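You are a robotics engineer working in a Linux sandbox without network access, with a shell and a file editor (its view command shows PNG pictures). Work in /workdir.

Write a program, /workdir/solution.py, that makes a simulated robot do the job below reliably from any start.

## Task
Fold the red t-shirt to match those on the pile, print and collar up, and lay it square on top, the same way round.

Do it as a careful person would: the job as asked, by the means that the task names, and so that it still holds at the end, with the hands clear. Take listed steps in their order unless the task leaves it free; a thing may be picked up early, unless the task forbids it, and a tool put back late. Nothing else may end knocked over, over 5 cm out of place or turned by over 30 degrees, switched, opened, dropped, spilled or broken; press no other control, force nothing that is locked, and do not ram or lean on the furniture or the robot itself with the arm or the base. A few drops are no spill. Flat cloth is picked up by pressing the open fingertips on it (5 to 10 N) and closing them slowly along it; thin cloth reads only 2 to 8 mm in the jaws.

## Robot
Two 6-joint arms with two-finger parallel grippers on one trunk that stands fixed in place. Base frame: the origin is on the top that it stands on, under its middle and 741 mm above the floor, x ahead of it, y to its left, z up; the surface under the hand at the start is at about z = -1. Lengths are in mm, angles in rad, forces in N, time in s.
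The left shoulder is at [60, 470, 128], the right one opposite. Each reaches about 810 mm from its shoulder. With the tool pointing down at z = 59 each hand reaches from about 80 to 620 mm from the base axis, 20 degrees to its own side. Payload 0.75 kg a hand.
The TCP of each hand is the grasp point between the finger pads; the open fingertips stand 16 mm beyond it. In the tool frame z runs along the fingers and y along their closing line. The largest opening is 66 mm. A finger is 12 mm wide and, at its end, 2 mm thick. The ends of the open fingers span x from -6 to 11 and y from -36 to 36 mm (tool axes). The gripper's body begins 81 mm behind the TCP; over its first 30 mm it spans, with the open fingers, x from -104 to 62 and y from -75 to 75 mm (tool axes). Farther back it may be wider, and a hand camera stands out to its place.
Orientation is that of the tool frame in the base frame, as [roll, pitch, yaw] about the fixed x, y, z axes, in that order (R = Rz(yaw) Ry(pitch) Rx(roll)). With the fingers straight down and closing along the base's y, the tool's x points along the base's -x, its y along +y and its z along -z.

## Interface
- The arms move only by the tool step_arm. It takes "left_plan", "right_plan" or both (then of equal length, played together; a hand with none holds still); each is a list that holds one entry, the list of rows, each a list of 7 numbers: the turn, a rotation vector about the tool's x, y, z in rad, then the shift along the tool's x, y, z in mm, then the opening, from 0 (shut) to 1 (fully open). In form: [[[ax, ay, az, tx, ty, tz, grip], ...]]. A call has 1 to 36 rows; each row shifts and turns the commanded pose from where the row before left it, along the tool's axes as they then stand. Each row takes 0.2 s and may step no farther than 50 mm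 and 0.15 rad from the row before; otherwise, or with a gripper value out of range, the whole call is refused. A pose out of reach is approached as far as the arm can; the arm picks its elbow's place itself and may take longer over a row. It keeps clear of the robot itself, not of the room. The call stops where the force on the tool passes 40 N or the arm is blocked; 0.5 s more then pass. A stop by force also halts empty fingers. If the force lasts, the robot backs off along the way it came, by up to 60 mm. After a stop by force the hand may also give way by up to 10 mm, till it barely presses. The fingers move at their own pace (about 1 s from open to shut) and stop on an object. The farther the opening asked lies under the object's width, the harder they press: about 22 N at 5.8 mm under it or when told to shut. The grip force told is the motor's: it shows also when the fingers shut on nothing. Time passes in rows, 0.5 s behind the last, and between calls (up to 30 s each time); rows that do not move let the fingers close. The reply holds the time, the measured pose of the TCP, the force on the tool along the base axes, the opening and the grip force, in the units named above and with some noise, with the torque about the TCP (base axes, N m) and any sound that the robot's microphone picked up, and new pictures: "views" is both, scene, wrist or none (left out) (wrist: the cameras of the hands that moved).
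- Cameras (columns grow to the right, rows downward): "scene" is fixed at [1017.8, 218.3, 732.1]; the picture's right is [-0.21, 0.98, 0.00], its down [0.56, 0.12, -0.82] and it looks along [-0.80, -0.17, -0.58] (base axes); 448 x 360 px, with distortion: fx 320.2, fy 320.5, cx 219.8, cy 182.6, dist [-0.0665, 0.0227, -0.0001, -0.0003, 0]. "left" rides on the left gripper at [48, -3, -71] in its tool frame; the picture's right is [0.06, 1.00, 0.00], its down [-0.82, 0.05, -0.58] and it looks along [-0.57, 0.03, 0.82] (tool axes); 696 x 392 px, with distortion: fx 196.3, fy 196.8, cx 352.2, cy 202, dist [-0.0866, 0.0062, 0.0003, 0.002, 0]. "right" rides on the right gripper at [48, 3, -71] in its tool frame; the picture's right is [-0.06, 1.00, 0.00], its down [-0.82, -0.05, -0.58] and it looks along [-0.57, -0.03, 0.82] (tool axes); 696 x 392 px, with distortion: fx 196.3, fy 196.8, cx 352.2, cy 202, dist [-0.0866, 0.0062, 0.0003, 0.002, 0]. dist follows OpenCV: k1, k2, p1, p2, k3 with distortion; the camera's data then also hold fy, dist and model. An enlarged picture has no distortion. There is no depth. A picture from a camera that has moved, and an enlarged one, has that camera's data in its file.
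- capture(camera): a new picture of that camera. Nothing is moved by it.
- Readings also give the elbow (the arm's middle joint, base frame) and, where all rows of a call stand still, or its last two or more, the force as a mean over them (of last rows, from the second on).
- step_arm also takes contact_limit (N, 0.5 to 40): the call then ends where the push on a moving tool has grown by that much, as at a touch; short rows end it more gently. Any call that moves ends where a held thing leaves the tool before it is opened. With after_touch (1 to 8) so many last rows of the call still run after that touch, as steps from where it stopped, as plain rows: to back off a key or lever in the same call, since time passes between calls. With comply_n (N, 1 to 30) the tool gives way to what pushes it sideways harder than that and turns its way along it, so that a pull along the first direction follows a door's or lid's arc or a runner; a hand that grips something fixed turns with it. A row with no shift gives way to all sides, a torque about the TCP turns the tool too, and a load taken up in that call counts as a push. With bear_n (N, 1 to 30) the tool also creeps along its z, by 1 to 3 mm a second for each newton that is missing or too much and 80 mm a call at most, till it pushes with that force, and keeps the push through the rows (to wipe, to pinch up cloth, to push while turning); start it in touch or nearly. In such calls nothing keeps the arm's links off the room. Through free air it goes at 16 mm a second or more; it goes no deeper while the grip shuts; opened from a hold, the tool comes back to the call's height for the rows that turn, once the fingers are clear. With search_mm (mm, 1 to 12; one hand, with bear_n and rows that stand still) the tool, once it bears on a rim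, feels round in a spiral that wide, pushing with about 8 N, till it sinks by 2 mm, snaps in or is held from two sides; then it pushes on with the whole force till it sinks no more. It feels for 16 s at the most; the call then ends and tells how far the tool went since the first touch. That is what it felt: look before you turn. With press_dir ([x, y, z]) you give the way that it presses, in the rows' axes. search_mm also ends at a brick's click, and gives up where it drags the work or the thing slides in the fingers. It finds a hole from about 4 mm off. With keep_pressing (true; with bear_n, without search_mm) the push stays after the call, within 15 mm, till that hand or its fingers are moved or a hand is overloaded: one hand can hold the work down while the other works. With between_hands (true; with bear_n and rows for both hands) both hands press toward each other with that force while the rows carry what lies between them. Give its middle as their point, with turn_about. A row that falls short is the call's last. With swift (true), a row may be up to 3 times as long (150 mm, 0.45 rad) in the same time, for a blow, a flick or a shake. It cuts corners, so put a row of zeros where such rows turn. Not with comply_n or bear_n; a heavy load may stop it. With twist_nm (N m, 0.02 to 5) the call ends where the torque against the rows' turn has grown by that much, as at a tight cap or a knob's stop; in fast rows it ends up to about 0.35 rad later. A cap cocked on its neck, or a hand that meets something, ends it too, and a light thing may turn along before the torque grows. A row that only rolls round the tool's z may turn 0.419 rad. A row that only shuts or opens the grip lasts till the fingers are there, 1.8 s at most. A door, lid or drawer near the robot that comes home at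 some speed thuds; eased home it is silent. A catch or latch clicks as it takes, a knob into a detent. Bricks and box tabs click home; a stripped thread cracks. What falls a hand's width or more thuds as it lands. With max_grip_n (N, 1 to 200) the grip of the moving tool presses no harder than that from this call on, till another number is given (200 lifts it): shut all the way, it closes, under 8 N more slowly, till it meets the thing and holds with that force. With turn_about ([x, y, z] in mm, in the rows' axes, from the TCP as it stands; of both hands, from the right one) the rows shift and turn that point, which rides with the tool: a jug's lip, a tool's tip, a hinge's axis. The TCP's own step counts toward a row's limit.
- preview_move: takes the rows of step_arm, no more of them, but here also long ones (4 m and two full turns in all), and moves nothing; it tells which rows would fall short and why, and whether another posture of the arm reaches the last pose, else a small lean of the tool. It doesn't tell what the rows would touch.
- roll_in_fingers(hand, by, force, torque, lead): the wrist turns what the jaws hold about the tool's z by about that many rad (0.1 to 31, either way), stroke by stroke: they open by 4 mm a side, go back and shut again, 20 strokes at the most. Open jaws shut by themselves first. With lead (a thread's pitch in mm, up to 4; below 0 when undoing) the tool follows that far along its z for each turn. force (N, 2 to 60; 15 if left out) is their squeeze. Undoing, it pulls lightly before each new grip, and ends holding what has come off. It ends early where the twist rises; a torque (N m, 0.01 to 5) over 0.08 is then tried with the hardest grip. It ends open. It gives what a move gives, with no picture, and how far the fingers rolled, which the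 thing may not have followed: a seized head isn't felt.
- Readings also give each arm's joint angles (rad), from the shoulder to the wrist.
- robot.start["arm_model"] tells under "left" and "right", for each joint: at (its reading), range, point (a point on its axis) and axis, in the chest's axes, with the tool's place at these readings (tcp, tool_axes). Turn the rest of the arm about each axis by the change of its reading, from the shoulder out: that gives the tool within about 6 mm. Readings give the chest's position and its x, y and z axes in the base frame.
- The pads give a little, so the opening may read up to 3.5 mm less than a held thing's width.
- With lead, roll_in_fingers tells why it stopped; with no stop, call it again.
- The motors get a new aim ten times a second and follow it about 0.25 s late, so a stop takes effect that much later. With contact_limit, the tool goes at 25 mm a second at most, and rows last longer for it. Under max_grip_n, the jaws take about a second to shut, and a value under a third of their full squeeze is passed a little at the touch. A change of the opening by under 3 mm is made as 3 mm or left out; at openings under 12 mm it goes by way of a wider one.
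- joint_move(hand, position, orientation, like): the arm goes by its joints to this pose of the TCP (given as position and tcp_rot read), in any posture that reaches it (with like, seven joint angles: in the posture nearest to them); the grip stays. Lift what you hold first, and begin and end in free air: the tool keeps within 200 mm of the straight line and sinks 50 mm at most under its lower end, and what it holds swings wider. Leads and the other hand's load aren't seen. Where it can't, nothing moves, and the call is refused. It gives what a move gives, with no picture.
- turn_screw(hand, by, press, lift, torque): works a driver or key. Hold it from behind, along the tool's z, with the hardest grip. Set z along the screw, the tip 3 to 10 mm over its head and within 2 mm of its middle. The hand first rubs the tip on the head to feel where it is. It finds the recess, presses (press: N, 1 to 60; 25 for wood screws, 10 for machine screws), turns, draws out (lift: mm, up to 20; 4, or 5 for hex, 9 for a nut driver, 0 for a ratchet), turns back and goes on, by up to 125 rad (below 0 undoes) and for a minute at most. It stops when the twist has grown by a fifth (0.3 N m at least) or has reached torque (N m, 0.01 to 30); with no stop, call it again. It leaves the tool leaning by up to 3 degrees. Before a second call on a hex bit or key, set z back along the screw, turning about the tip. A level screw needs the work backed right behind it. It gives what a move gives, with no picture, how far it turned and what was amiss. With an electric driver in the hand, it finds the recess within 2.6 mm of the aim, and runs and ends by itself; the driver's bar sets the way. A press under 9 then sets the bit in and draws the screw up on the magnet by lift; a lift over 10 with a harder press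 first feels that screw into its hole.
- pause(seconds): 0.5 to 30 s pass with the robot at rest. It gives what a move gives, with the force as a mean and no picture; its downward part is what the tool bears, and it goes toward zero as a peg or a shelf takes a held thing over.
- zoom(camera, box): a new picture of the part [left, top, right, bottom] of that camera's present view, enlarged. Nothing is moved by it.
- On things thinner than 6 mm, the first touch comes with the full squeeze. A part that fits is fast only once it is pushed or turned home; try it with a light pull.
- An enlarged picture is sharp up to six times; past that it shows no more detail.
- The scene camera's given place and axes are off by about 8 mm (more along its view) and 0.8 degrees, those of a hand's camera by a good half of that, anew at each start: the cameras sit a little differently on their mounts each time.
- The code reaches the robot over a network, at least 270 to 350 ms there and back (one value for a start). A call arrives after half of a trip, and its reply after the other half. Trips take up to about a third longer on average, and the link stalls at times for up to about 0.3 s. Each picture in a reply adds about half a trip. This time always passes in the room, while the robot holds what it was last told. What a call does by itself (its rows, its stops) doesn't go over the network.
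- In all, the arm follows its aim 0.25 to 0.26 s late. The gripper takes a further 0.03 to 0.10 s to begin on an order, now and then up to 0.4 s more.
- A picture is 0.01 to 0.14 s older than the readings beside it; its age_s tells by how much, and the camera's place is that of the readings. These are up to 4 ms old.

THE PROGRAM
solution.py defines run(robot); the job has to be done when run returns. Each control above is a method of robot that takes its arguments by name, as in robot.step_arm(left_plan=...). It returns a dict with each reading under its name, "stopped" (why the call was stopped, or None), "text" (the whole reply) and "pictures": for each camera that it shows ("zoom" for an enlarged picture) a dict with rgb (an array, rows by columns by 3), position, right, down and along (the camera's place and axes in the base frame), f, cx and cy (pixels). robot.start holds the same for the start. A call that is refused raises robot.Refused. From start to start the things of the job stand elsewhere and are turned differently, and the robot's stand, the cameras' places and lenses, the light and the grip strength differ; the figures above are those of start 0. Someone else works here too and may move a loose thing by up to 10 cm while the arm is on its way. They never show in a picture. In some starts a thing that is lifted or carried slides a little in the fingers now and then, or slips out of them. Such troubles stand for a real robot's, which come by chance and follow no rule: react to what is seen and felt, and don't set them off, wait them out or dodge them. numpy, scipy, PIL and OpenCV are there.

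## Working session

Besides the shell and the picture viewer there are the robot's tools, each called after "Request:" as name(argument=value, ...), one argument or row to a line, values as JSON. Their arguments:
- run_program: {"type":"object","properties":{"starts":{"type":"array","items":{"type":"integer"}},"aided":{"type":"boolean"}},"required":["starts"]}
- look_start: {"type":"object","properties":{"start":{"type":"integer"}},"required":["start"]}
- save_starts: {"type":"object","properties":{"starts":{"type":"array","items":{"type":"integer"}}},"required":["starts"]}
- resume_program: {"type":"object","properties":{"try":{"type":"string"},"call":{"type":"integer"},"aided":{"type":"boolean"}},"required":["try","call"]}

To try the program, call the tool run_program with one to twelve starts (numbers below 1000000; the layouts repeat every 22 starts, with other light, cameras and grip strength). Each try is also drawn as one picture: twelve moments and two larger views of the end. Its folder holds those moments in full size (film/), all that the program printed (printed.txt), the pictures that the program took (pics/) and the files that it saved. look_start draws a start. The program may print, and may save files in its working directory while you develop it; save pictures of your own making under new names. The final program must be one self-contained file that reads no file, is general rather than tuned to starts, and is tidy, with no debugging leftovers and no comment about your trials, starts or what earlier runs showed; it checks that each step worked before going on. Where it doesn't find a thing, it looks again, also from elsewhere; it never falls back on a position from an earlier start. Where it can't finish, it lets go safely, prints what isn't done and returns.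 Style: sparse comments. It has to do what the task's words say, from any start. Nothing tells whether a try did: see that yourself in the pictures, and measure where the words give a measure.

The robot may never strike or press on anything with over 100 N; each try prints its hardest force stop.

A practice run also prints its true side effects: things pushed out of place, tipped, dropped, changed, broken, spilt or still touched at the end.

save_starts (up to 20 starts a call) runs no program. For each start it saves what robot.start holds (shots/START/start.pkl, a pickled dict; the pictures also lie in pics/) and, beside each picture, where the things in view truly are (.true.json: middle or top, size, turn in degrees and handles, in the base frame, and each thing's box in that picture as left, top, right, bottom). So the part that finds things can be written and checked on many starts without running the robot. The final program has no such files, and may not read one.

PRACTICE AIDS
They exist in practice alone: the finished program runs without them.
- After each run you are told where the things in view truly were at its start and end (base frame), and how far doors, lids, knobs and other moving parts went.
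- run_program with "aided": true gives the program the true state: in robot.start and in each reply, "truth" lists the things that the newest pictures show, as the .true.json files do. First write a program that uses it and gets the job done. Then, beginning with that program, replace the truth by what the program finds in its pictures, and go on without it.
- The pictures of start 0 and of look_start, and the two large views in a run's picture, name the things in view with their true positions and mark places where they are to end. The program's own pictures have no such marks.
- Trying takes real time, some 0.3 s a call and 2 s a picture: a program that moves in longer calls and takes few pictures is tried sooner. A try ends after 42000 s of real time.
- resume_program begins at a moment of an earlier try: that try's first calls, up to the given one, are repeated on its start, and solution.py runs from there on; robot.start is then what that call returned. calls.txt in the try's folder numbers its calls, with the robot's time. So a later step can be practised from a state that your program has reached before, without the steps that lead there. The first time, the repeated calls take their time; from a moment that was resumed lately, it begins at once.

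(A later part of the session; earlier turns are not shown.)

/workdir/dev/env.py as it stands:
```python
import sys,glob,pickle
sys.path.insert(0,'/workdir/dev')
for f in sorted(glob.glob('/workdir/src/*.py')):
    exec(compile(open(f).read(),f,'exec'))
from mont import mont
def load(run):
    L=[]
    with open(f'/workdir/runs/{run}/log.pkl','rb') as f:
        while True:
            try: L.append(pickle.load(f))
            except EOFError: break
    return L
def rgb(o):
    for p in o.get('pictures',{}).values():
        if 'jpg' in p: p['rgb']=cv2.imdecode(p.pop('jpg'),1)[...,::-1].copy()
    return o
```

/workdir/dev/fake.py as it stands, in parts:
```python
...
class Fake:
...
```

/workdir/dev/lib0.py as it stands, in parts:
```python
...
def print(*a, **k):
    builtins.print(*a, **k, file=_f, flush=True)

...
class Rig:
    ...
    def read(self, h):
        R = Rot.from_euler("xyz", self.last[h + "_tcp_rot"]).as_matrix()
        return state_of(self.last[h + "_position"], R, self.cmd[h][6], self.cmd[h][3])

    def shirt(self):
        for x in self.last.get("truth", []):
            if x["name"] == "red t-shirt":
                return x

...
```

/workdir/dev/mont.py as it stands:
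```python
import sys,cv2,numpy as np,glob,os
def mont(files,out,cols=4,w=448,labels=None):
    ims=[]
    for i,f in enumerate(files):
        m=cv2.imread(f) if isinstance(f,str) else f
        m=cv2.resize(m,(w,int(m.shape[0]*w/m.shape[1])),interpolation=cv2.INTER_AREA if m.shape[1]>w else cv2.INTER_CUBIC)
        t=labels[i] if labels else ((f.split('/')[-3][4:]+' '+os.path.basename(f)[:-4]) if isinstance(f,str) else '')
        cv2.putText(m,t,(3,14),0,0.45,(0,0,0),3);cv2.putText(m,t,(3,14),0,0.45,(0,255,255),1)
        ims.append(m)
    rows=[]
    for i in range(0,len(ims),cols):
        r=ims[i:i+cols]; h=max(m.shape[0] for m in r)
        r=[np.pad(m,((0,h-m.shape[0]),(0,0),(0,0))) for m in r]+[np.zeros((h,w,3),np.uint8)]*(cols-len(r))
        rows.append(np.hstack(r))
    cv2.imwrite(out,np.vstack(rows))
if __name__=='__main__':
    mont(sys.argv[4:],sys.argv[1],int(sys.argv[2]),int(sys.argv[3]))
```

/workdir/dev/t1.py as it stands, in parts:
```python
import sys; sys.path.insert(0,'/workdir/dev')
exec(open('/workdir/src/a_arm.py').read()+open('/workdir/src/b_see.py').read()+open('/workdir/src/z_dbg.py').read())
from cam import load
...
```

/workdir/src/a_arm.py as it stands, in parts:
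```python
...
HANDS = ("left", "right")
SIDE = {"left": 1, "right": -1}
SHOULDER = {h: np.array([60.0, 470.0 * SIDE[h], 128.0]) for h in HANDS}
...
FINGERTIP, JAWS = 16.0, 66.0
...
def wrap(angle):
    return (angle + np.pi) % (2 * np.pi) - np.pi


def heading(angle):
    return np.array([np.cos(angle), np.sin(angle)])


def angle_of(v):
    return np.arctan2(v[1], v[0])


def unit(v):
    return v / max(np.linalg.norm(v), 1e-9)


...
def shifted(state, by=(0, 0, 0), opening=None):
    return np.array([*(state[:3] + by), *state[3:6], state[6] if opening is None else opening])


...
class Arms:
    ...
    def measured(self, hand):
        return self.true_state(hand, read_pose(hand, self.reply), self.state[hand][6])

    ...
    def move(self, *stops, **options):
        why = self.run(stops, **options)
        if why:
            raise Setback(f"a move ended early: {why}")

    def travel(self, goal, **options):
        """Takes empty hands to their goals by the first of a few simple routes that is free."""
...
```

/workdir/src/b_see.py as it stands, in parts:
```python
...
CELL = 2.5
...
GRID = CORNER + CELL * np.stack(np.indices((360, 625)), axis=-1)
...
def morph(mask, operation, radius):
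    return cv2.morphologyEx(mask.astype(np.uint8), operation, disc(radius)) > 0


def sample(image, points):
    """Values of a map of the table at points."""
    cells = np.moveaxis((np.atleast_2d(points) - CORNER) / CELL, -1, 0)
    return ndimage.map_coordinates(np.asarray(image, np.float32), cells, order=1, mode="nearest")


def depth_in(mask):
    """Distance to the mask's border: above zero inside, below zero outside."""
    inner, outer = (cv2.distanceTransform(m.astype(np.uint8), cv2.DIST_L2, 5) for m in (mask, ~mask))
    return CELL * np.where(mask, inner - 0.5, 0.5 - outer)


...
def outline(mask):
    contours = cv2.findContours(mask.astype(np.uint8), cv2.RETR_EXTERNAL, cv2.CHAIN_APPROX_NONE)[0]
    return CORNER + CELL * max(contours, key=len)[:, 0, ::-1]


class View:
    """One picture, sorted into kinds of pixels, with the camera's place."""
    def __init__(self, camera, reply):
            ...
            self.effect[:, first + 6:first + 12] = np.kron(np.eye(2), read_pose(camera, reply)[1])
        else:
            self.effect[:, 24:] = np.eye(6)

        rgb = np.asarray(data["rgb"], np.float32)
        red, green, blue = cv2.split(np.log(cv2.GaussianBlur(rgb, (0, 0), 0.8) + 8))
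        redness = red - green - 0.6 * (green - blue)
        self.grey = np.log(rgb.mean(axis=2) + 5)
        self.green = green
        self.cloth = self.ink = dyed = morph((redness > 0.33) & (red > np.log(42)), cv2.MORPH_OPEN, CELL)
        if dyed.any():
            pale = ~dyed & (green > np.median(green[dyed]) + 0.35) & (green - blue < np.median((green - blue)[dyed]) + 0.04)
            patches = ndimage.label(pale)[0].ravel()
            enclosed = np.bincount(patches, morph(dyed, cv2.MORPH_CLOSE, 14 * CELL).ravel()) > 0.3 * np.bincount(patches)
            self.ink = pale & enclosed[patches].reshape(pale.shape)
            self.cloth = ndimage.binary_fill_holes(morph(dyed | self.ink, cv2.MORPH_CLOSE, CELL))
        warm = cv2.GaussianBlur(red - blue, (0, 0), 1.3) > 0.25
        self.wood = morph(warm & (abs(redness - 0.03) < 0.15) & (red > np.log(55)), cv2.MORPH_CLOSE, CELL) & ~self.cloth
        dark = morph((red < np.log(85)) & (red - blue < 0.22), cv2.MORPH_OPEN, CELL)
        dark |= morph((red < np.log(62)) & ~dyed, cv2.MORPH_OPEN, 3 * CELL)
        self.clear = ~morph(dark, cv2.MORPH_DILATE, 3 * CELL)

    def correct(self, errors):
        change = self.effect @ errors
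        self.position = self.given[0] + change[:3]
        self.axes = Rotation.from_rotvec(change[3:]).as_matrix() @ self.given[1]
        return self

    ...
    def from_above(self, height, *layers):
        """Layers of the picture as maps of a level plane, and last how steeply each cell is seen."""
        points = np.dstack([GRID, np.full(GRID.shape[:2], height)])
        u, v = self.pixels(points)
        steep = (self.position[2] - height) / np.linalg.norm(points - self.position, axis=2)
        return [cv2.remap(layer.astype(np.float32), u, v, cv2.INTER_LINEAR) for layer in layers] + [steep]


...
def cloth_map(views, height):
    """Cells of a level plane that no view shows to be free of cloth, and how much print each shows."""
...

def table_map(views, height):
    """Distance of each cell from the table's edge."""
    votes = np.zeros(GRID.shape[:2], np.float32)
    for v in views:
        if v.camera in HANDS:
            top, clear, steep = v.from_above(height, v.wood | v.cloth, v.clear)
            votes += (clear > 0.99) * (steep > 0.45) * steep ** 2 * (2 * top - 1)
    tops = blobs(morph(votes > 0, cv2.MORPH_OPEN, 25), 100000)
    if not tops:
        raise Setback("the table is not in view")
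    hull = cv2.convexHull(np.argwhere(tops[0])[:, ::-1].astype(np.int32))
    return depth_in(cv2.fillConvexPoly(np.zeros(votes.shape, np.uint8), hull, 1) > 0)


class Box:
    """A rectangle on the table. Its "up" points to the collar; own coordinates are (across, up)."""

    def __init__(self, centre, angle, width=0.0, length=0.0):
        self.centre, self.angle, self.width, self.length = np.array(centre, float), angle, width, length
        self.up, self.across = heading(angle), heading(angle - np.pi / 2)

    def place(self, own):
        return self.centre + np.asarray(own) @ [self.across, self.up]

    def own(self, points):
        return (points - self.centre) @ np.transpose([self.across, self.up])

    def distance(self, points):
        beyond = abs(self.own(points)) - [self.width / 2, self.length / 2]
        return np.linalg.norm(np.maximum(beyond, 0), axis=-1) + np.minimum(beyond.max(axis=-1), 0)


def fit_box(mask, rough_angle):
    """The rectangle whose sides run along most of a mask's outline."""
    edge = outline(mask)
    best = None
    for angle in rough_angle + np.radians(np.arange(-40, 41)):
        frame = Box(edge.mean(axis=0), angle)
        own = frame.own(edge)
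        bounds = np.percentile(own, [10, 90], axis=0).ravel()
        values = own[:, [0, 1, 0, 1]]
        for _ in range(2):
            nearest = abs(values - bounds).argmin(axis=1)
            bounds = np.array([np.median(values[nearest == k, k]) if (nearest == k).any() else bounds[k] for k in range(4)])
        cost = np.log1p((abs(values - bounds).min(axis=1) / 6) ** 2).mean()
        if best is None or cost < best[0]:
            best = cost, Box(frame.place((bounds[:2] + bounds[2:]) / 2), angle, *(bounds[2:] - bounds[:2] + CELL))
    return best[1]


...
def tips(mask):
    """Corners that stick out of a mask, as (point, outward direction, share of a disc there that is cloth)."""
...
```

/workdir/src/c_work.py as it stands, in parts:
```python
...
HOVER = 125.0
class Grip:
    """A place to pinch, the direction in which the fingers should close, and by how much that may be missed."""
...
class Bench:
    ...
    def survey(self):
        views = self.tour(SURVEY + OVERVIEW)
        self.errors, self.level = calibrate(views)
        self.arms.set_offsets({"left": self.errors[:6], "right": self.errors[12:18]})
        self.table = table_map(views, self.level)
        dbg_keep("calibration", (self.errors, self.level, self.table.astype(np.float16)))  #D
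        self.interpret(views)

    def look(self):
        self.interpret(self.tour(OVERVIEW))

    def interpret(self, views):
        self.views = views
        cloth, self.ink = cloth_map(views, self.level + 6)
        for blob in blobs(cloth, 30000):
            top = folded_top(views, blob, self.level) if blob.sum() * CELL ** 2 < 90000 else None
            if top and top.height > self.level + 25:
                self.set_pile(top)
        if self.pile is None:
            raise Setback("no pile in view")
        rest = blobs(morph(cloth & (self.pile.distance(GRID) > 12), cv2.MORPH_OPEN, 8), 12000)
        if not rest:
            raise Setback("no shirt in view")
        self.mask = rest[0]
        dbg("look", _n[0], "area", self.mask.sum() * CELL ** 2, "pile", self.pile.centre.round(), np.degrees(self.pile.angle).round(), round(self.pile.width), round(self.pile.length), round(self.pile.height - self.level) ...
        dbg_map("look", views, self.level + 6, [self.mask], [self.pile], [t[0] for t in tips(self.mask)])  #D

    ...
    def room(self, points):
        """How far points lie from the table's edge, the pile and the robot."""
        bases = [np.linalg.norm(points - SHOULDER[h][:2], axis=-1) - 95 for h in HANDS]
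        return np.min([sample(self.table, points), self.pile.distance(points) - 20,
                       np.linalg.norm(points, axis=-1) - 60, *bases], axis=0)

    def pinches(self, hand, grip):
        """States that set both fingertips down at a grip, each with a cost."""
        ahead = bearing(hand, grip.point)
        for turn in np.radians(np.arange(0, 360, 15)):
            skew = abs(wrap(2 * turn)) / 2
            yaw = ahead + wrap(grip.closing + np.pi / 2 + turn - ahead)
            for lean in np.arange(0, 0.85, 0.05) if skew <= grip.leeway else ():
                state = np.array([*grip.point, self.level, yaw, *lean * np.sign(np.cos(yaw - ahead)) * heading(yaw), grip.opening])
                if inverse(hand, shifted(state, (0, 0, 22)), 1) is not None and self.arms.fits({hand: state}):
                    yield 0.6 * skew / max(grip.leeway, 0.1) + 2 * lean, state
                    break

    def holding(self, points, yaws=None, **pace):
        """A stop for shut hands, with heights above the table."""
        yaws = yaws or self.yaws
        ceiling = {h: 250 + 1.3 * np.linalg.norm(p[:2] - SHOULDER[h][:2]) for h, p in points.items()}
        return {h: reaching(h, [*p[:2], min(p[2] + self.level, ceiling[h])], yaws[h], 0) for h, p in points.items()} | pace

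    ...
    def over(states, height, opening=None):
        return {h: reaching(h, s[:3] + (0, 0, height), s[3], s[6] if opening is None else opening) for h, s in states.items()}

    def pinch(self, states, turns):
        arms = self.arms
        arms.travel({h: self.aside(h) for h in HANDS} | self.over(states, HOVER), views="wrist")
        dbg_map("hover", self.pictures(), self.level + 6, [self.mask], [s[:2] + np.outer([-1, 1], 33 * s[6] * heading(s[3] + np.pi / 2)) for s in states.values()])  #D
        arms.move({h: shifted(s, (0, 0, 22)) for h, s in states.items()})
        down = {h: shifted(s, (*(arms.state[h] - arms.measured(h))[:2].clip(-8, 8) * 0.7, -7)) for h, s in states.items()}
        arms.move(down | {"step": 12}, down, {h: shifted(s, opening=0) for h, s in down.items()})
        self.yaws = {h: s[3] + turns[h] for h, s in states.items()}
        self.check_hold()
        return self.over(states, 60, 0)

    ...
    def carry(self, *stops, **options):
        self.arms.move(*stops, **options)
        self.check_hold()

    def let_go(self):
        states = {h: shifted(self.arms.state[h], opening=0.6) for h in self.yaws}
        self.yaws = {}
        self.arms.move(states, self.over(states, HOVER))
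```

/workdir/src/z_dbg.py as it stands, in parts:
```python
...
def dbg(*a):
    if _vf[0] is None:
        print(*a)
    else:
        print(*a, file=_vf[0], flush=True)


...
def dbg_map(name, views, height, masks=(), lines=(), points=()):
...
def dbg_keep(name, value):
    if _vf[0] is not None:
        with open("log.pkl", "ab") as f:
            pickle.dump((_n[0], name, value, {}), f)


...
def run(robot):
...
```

```bash
cd /workdir; python3 - <<'E'
s=open('src/b_see.py').read()
s=s.replace('''            patches = ndimage.label(pale)[0].ravel()
            enclosed = np.bincount(patches, morph(dyed, cv2.MORPH_CLOSE, 14 * CELL).ravel()) > 0.3 * np.bincount(patches)
            self.ink = pale & enclosed[patches].reshape(pale.shape)
''','''            between, patches = morph(dyed, cv2.MORPH_CLOSE, 14 * CELL), ndimage.label(pale)[0]
            enclosed = np.bincount(patches.ravel(), between.ravel()) > 0.3 * np.bincount(patches.ravel())
            self.ink = pale & (between | enclosed[patches])
''')
s=s.replace("        self.green = green\n","        self.yellow = green - blue\n")
a=s.index("def table_map"); b=s.index("class Box")
s=s[:a]+s[b:]
s=s.replace('''def fit_box(''','''def find_table(views, height):
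    """The rectangle that holds the most of the table's colour and the least of any other."""
    votes, weights = np.zeros((2, *GRID.shape[:2]), np.float32)
    middle = Box([280, 0], 0, 700, 300).distance(GRID) < 0
    for hand in HANDS:
        maps = [v.from_above(height, v.yellow, v.clear & ~v.cloth) for v in views if v.camera == hand]
        maps = [(yellow, (clear > 0.99) * (steep > 0.45) * steep ** 2) for yellow, clear, steep in maps]
        usual = np.median(np.concatenate([yellow[middle & (weight > 0)] for yellow, weight in maps]))
        for yellow, weight in maps:
            votes += weight * np.clip(0.17 - abs(yellow - usual), -0.05, 0.05)
            weights += weight
    votes = (votes / (weights + 0.1) - 0.002).ravel()
    fits = []
    for angle in np.radians(np.arange(-30, 31)):
        frame = Box([0, 0], angle)
        across, ahead = (frame.own(GRID).reshape(-1, 2) // 5).astype(int).T
        front, right, left = (np.cumsum(np.bincount(index[part], votes[part])) for index, part in (
            (ahead, (ahead > 35) & (abs(across) < 100)), (across, (ahead > 35) & (ahead < 90) & (across > 0)),
            (-across, (ahead > 35) & (ahead < 90) & (across < 0))))
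        low, high = 5 * np.array([-left.argmax(), -10]), 5 * np.array([right.argmax() + 1, front.argmax() + 1])
        fits.append(Box(frame.place((low + high) / 2), angle, *(high - low)))
    return max(fits, key=lambda box: votes[((box.distance(GRID) < 0) & (GRID[..., 0] > 175)).ravel()].sum())


def fit_box(''')
s=s.rstrip('\n')+'''


class Flank:
    """One side of a spread shirt. Own coordinates run from its hem corner: (outward, toward the collar)."""

    def __init__(self, corner, angle, handed):
        self.corner, self.angle, self.handed = np.array(corner, float), angle, handed
        self.up, self.out = heading(angle), heading(angle + handed * np.pi / 2)

    def place(self, own):
        return self.corner + np.asarray(own) @ [self.out, self.up]

    def own(self, points):
        return (points - self.corner) @ np.transpose([self.out, self.up])


def fit_flank(depth, rough):
    """Fits the hem and the side seam near a hem corner, and notes how well they run along the outline."""
    steps = np.arange(20, 200, 10.0)
    edges = np.r_[np.outer(steps, [0, 1]), np.outer(steps, [-1.3, 0])]

    def moved(x):
        return Flank(rough.corner + x[:2], rough.angle + x[2] / 150, rough.handed)

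    best = minimize(lambda x: np.log1p((sample(depth, moved(x).place(edges)) / 5) ** 2).mean(), np.zeros(3),
                    method="Nelder-Mead", options={"initial_simplex": 12 * np.eye(4, 3), "xatol": 0.3, "fatol": 0.01})
    flank = moved(best.x)
    flank.misfit = np.percentile(abs(sample(depth, flank.place(edges))), 75)
    return flank


def flanks(mask):
    """All sides of a mask that show a hem corner, a straight seam and a sleeve beyond it."""
    depth, found = depth_in(mask), []
    for (point, outward, _), handed in itertools.product(tips(mask), (1, -1)):
        flank = fit_flank(depth, Flank(point, angle_of(outward) - handed * 0.75 * np.pi, handed))
        out, up = flank.own(GRID[mask]).T
        lower, middle, sleeve = (up > 30) & (up < 130), abs(out + 140) < 60, out > 22
        if flank.misfit < 12 and lower.any() and middle.any() and sleeve.sum() * CELL ** 2 > 700:
            flank.width, flank.length = -np.percentile(out[lower], 1), np.percentile(up[middle], 99.5)
            if 245 < flank.width < 385 and 200 < np.median(up[sleeve]) < 430 and flank.length > 220:
                found.append(flank)
    return found


def edge_near(mask, point):
    """The point of a mask's outline that is nearest to a point, and the outward direction there."""
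    edge = ndimage.gaussian_filter1d(outline(mask), 4, axis=0, mode="wrap")
    i = np.linalg.norm(edge - point, axis=1).argmin()
    normal = heading(angle_of(edge[(i + 4) % len(edge)] - edge[i - 4]) + np.pi / 2)
    before, behind = sample(depth_in(mask), [edge[i] + 6 * normal, edge[i] - 6 * normal])
    return edge[i], normal if before < behind else -normal
'''
open('src/b_see.py','w').write(s)

s=open('src/c_work.py').read()
s=s.replace('''        self.table = table_map(views, self.level)
        dbg_keep("calibration", (self.errors, self.level, self.table.astype(np.float16)))  #D
        self.interpret(views)
''','''        self.table = find_table(views, self.level)
        dbg_keep("calibration", (self.errors, self.level, vars(self.table)))  #D
        self.interpret(views)
        self.feel_table()

    def feel_table(self):
        """Sets the fingertips gently on a bare spot, to learn at what height each hand reads the table."""
        spots = {}
        for h in HANDS:
            ring = SHOULDER[h][:2] + np.concatenate([r * heading(np.linspace(-1.5, 1.5, 41)).T for r in (290, 350, 410)])
            room = np.min([self.room(ring), -sample(depth_in(self.mask), ring), 190 - abs(ring[:, 1] * SIDE[h] - 330) / 1.5], axis=0)
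            spots[h] = np.array([*ring[room.argmax()], self.level, 0, 0, 0, 0.6])
        self.arms.travel(self.over(spots, HOVER))
        self.arms.run([{h: shifted(s, (0, 0, 14)) for h, s in spots.items()} | {"step": 25},
                       {h: shifted(s, (0, 0, -12)) for h, s in spots.items()} | {"step": 1.5}], contact_limit=25)
        felt = {h: np.clip(self.arms.measured(h)[2], self.level - 9, self.level + 3) for h in HANDS}
        dbg("felt", {h: round(z - self.level, 1) for h, z in felt.items()})  #D
        self.floor = np.mean(list(felt.values()))
        self.arms.move(self.over(spots, HOVER))
''')
s=s.replace("sample(self.table, points)","-self.table.distance(points)")
s=s.replace("[self.mask], [self.pile], [t[0]","[self.mask], [self.pile, self.table], [t[0]")
s=s.replace('''            for lean in np.arange(0, 0.85, 0.05) if skew <= grip.leeway else ():
                state = np.array([*grip.point, self.level, yaw, *lean * np.sign(np.cos(yaw - ahead)) * heading(yaw), grip.opening])
''','''            away = heading(yaw) * np.sign(np.cos(yaw - ahead) * (np.linalg.norm(grip.point - SHOULDER[hand][:2]) - 350))
            for lean in np.arange(0, 0.85, 0.05) if skew <= grip.leeway else ():
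                state = np.array([*grip.point, self.floor, yaw, *lean * away, grip.opening])
''')
s=s.replace("250 + 1.3 * np.linalg","235 + 1.3 * np.linalg").replace("min(p[2] + self.level,","min(p[2] + self.floor,")
s=s.replace('''        arms.move({h: shifted(s, (0, 0, 22)) for h, s in states.items()})
        down = {h: shifted(s, (*(arms.state[h] - arms.measured(h))[:2].clip(-8, 8) * 0.7, -7)) for h, s in states.items()}
        arms.move(down | {"step": 12}, down, {h: shifted(s, opening=0) for h, s in down.items()})
''','''        arms.move(self.over(states, 45), {h: shifted(s, (0, 0, 14)) for h, s in states.items()} | {"step": 16})
        down = {}
        for h, s in states.items():
            lag = arms.state[h] - arms.measured(h)
            press = 3 + 7 * (np.linalg.norm(s[:2] - SHOULDER[h][:2]) / 600) ** 2
            down[h] = shifted(s, (*0.7 * lag[:2].clip(-8, 8), -press))
        arms.move(down | {"rows": 6}, {h: shifted(s, opening=0) for h, s in down.items()})
''')
open('src/c_work.py','w').write(s)
E
cat > src/d_job.py <<'E'
# ---------------------------------------------------------------- the steps of the job

BODY_WIDTH, BODY_LENGTH, SLEEVE_REACH = 345.0, 465.0, 90.0
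BITE, BITE_OPENING = 34.0, 0.7


def edge_grip(point, outward, leeway=0.3):
    """One finger comes down beside the edge, and the other a bite inside it."""
    return Grip(point - outward * (BITE - BITE_OPENING * JAWS / 2), angle_of(outward), leeway, BITE_OPENING)


def tip_grip(tip):
    return Grip(tip[0] - 20 * tip[1], angle_of(tip[1]) + np.pi / 2, 0.8, 0.9)


class Job(Bench):
    @property
    def hands(self):
        """The hand on the pile's side, which takes the hem, and the other one."""
        return HANDS if self.pile.centre[1] > 0 else HANDS[::-1]

    def tip_pairs(self):
        """Pairs of tips for the left and right hand. Sleeves and hem corners lie far apart and away from the print."""
        ink = sum(cloth_map(self.views, self.level + z)[1] for z in (10, 25, 40)) * morph(self.mask, cv2.MORPH_DILATE, 10)
        near_print = cv2.GaussianBlur(ink, (0, 0), 45 / CELL)
        near_print /= near_print.max() + 1e-3

        def merit(pair):
            left, right = pair
            apart = left[0] - right[0]
            return (np.linalg.norm(apart) + 20 * unit(apart)[1] - 300 * (left[2] + right[2])
                    - 200 * sample(near_print, [left[0], right[0]]).sum())

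        pairs = [p for p in itertools.permutations(tips(self.mask), 2) if unit(p[0][0] - p[1][0])[1] > -0.3]
        dbg("pairs", [(round(merit(p)), p[0][0].round().tolist(), p[1][0].round().tolist()) for p in sorted(pairs, key=merit, reverse=True)[:3]])  #D
        return [dict(zip(HANDS, p)) for p in sorted(pairs, key=merit, reverse=True)]

    def lane(self):
        """The middle of a free lane beside the pile, and how far out the shirt may be laid in it."""
        toward_pile = SIDE[self.hands[0]]
        border = np.array([[190, 190], [260, 190], [330, 190], [400, 230], [470, 250]]) * [1, toward_pile]
        y = next((y for y in toward_pile * np.arange(-220, -330, -10) if self.pile.distance(border + [0, y]).min() > 25),
                 -330 * toward_pile)
        far = next((x for x in range(500, 380, -5) if self.table.distance(np.array([[x, y - 200], [x, y + 200]])).max() < -35), 380)
        return y, far

    def shake_out(self, pair):
        """Lifts the shirt by two tips, one after the other so that it falls open, and lays it down."""
        y, far = self.lane()

        def line(x, z, span, yaws, tilt=0.0):
            offset = span / 2 * np.array([0, np.cos(tilt), -SIDE[self.hands[0]] * np.sin(tilt)])
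            return self.holding({h: (x, y, z) + SIDE[h] * offset for h in HANDS}, yaws)

        grips = {h: tip_grip(tip) for h, tip in pair.items()}
        turns = {h: wrap(SIDE[h] * np.pi / 2 - angle_of(tip[1])) for h, tip in pair.items()}
        span = np.linalg.norm(grips["left"].point - grips["right"].point)
        wide = max(span, 420)

        def lift(yaws):
            return [line(330, 200, span, yaws), line(330, 370, wide, yaws, 1.0)]

        def lay(yaws):
            return [line(x, z, wide, yaws) for x, z in ((300, 470), (170, 400), (170, 310), (far - 15, 45), (far, 12))]

        plan = self.plan(grips, turns, lambda yaws: lift(yaws) + lay(yaws))
        dbg("shake_out", y, far, plan and round(plan[0], 2))  #D
        if not plan or plan[0] > 1.5:
            return False
        self.carry(self.pinch(plan[1], turns), *lift(self.yaws))
        self.carry(*lay(self.yaws))
        self.let_go()
        return True

    def draw_in(self, pair):
        """Draws the shirt by a tip to where both hands reach it."""
        spots = GRID[::4, ::4].reshape(-1, 2)
        goal = spots[np.argmin(np.linalg.norm(spots - [290, 0], axis=1) + 5 * np.maximum(50 - self.room(spots), 0))]
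        for tip in sorted(pair.values(), key=lambda t: np.linalg.norm(t[0] - goal)):
            grip = tip_grip(tip)
            hand = min(HANDS, key=lambda h: np.linalg.norm(grip.point - SHOULDER[h][:2]))
            turns = {hand: np.clip(wrap(angle_of(goal - GRID[self.mask].mean(axis=0)) - angle_of(tip[1])), -1, 1)}

            def route(yaws):
                return [self.holding({hand: (*goal, z)}, yaws, step=35) for z in (35, 8)]

            plan = self.plan({hand: grip}, turns, route)
            if plan:
                self.pinch(plan[1], turns)
                self.carry(self.over(plan[1], 25, 0), *route(self.yaws))
                self.let_go()
                return True
        return False

    def folding_place(self):
        """Where the far side of the shirt should lie for folding: hem toward the pile, all of it within reach."""
        hem_hand, sleeve_hand = self.hands
        side = SIDE[hem_hand]
        flap = (BODY_WIDTH - self.pile.width) / 2
        border = np.r_[np.linspace([-flap, 0], [-BODY_WIDTH, 0], 8),
                       [[-flap, BODY_LENGTH], [-BODY_WIDTH, BODY_LENGTH - 40], [-BODY_WIDTH - SLEEVE_REACH, 320]]]
        reaches = [(hem_hand, [0, 20], 0, 700), (hem_hand, [-BODY_WIDTH, 20], 0, 580),
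                   (sleeve_hand, [-BODY_WIDTH - 25, 370], 200, 580), (sleeve_hand, [-flap - 15, 15], 0, 620)]
        corners = GRID[::2, ::2].reshape(-1, 2)
        corners = corners[(corners[:, 0] > 400) & (abs(corners[:, 1]) < 250)]
        options = []
        for turn in np.radians(np.arange(-20, 21, 4)):
            frame = Flank([0, 0], turn - side * np.pi / 2, side)
            cost = 3 * np.maximum(12 - self.room(corners[:, None] + frame.place(border)).min(axis=1), 0) + 60 * abs(turn)
            for hand, point, least, most in reaches:
                reach = np.linalg.norm(corners + frame.place(point) - SHOULDER[hand][:2], axis=1)
                cost += (reach - reach.clip(least, most)) ** 2 / 40
            options.append((cost.min(), Flank(corners[cost.argmin()], frame.angle, side)))
        return min(options, key=lambda o: o[0])[1]

    def flank_grips(self, flank):
        """Edge points and outward directions at the hem corner and on the upper edge of the sleeve."""
        out, up = flank.own(GRID[self.mask]).T
        cut = up[(abs(out - 30) < 8) & (up > 150)]
        top = cut.max() if flank.length > 0.8 * BODY_LENGTH else cut.min()
        return dict(zip(self.hands, [(edge_near(self.mask, flank.place([0, 24]))[0], flank.out),
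                                     edge_near(self.mask, flank.place([30, top]))]))

    def turn_over(self, flank):
        """Lifts the shirt by one side, lays it across in front of the robot and folds that side in."""
        hem_hand, sleeve_hand = self.hands
        goal = self.folding_place()
        edges = self.flank_grips(flank)
        grips = {h: edge_grip(*edge, 0.55) for h, edge in edges.items()}
        turn = wrap(goal.angle - flank.angle)
        turns = {hem_hand: turn, sleeve_hand: turn + wrap(angle_of(flank.out) - angle_of(edges[sleeve_hand][1]))}
        if flank.length < 0.8 * BODY_LENGTH:
            turns[sleeve_hand] += flank.handed * np.pi
        held = {hem_hand: np.array([-BITE, 24]), sleeve_hand: np.array([8, 355])}
        crease = -(BODY_WIDTH - self.pile.width) / 2

        def hanging(out, z, yaws, along=0.0, **pace):
            return self.holding({h: (*goal.place([out, p[1] + along]), z + p[0]) for h, p in held.items()}, yaws, **pace)

        def lift(yaws):
            near = np.linalg.norm(grips["left"].point - grips["right"].point)
            return [self.holding({h: (*g.point, 220) for h, g in grips.items()}, {h: yaws[h] - turns[h] for h in HANDS}),
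                    self.holding({hem_hand: (*goal.place([-220, -30]), 400), sleeve_hand: (*goal.place([-220, max(near, 240) - 30]), 400)},
                                 {h: yaws[h] - (turns[h] - turn) / 2 for h in HANDS}),
                    hanging(-220, 480, yaws, -90)]

        def lay(yaws):
            return [hanging(-BODY_WIDTH - 85, 470, yaws, -110), hanging(-BODY_WIDTH - 85, 420, yaws, -80),
                    hanging(-BODY_WIDTH - 15, BODY_WIDTH - 10, yaws), hanging(-110, 130, yaws),
                    self.holding({h: (*goal.place(p), 30) for h, p in held.items()}, yaws)]

        def fold(yaws):
            return self.arc(goal, held, crease, yaws)

        plan = self.plan(grips, turns, lambda yaws: lift(yaws) + lay(yaws) + fold(yaws))
        dbg("turn_over", goal.corner, np.degrees(goal.angle).round(), {h: round(t, 2) for h, t in turns.items()}, plan and (round(plan[0], 2), {h: s.round(2).tolist() for h, s in plan[1].items()}))  #D
        if not plan:
            return False
        self.carry(self.pinch(plan[1], turns), *lift(self.yaws), views="both")
        self.carry(*lay(self.yaws), views="both")
        self.carry(*fold(self.yaws), views="both")
        self.let_go()
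        return True

    def arc(self, flank, held, crease, yaws):
        """Stops that swing held points of a flank over a crease that runs along it."""
        stops = []
        for angle in np.radians([50, 90, 130, 180]):
            stops.append(self.holding({h: (*flank.place([crease + (p[0] - crease) * np.cos(angle), p[1]]),
                                           16 + 0.75 * (p[0] - crease) * np.sin(angle)) for h, p in held.items()}, yaws, step=30))
        return stops
E
cat > dev/e5.py <<'E'
def experiment(robot):
    j = Job(robot)
    j.survey()
    holds = 0
    for k in range(4):
        F = sorted(flanks(j.mask), key=lambda f: np.linalg.norm(f.corner - [200, 0]))
        dbg("flanks", [(f.corner.round().tolist(), round(np.degrees(f.angle)), f.handed, round(f.misfit), round(f.width), round(f.length)) for f in F])
        try:
            if any(j.turn_over(f) for f in F):
                what = "side"; holds += 1
            else:
                pair = j.tip_pairs()[0]
                what = "shake" if j.shake_out(pair) else "draw" if j.draw_in(pair) else "nothing"
        except Setback as e:
            what = str(e)[:60]; dbg("SETBACK", e)
            if j.yaws: j.let_go()
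        j.look()
        print(what, j.arms.reply["t"], round(j.mask.sum() * CELL ** 2), end=" | ")
        if holds >= 1 and k >= 2 or what == "nothing": break
E
cat > dev/t3.py <<'E'
exec(open('/workdir/dev/env.py').read()); exec(open('/workdir/dev/fake.py').read())
def job(run_,ns=range(1,12)):
    L=load(run_); j=Job(Fake(L[0][3])); j.errors,j.level=[l[2] for l in L if l[1]=='calibration'][0][:2]; j.floor=j.level
    get=lambda ns:[View(c,o).correct(j.errors) for n,what,kw,o in L if n in ns and o for c in rgb(o)['pictures']]
    V=get(range(1,12)); j.table=find_table(V,j.level); j.interpret(V); j.get=get; j.L=L
    return j
if __name__=='__main__':
  dbg_move=lambda *a:None
  ims=[]
  for d in sorted(glob.glob('runs/008_*'))+sorted(glob.glob('runs/007_*')):
    j=job(d[5:]); print('==',d,[(t['centre'],t['yaw']+90) for t in j.L[11][3]['truth'] if 'fold' in t['name'] and t['centre'][2]>15]); t=time.time()
    j.feel_table(); p=j.tip_pairs()[0]
    print(j.shake_out(p) or ('draw',j.draw_in(p)), round(time.time()-t,1))
    if d[-2:] in('16','61') and '007' in d:
        j.interpret(j.get((23,24,25)))
        for f in flanks(j.mask): print(f.corner,f.angle,f.handed,f.misfit,f.width,f.length,j.turn_over(f))
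    g=j.folding_place()
    ims.append(dbg_map('',j.views,j.level+6,[j.mask],[j.pile,j.table,g.place([[-70,0],[-70,465],[-345,430],[-435,330],[-345,290],[-345,0],[0,0]])],[t[0] for t in p.values()]))
  mont(ims,'pics/a.png',4,500)
E
python3 dev/t3.py 2>&1 | grep -v -e felt -e pairs | cut -c1-250
```

```text
look 0 area 27693.75 pile [289. 250.] 169.0 205 225 36
== runs/008_start110 [([290.0, 248.0, 28.0], 170.0)]
shake_out -220 500 2.31
('draw', True) 1.8
look 0 area 28437.5 pile [ 267. -225.] 10.0 204 226 34
== runs/008_start111 [([272.0, -225.0, 22.0], 12.0)]
shake_out 220 500 0.68
True 1.8
look 0 area 28731.25 pile [394. 347.] -159.0 198 224 36
== runs/008_start113 [([402.0, 345.0, 25.0], 203.0)]
shake_out -220 500 1.14
True 1.6
look 0 area 27881.25 pile [318. 112.] 174.0 205 224 38
== runs/008_start114 [([322.0, 112.0, 27.0], 176.0)]
shake_out -260 480 2.31
('draw', True) 1.9
look 0 area 28850.0 pile [192. 261.] -153.0 205 222 38
== runs/008_start116 [([192.0, 259.0, 26.0], 208.0)]
shake_out -220 475 0.14
True 1.9
look 0 area 27243.75 pile [355. 222.] -164.0 202 224 36
== runs/008_start117 [([357.0, 224.0, 23.0], 197.0)]
shake_out -220 500 1.44
True 1.8
look 0 area 28331.25 pile [ 212. -262.] -15.0 205 224 36
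== runs/008_start119 [([219.0, -259.0, 27.0], -14.0)]
shake_out 220 500 0.54
True 1.8
look 0 area 27768.75 pile [322. 454.] 180.0 205 223 38
== runs/008_start121 []
shake_out -220 500 0.04
True 1.9
look 0 area 28087.5 pile [352. 446.] 175.0 209 224 38
== runs/008_start122 []
shake_out -220 500 0.04
True 1.8
look 0 area 26068.75 pile [ 199. -198.] -33.0 202 212 34
== runs/008_start123 [([209.0, -202.0, 24.0], -35.0)]
shake_out 220 500 0.34
True 1.8
look 0 area 27150.0 pile [295. 276.] -165.0 205 228 34
== runs/008_start128 [([294.0, 278.0, 24.0], 197.0)]
shake_out -220 500 1.94
('draw', True) 1.8
look 0 area 27787.5 pile [276. 197.] -152.0 204 200 36
== runs/008_start129 [([285.0, 202.0, 26.0], 210.0)]
shake_out -220 475 0.94
True 1.7
look 0 area 28237.5 pile [225. 198.] 149.0 204 225 36
== runs/007_start14 [([230.0, 196.0, 22.0], 150.0)]
shake_out -220 455 0.16
True 1.9
look 0 area 27237.5 pile [351. 289.] 154.0 204 224 36
== runs/007_start16 [([349.0, 290.0, 27.0], 157.0)]
shake_out -220 500 0.84
True 1.9
look 0 area 109150.0 pile [351. 290.] 155.0 206 224 36
turn_over [405. 100.] -90.0 {'left': np.float64(-1.67), 'right': np.float64(0.75)} None
[189.11976933 -17.85739809] 0.10183342577375255 1 1.4418168 339.0776928360882 296.8968959507589 False
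look 0 area 29893.75 pile [261. 221.] -174.0 205 225 36
== runs/007_start5 [([262.0, 222.0, 28.0], 187.0)]
shake_out -220 485 0.76
True 1.7
look 0 area 27056.25 pile [334. 327.] 155.0 206 223 34
== runs/007_start61 [([337.0, 330.0, 24.0], 157.0)]
shake_out -220 460 0.04
True 1.9
look 0 area 93643.75 pile [334. 328.] 155.0 204 222 34
turn_over [405. 100.] -90.0 {'left': np.float64(-1.63), 'right': np.float64(0.61)} None
[186.00380686  19.39809709] 0.057157091479953195 1 2.4182472 333.3375243291228 271.478983941084 False
```

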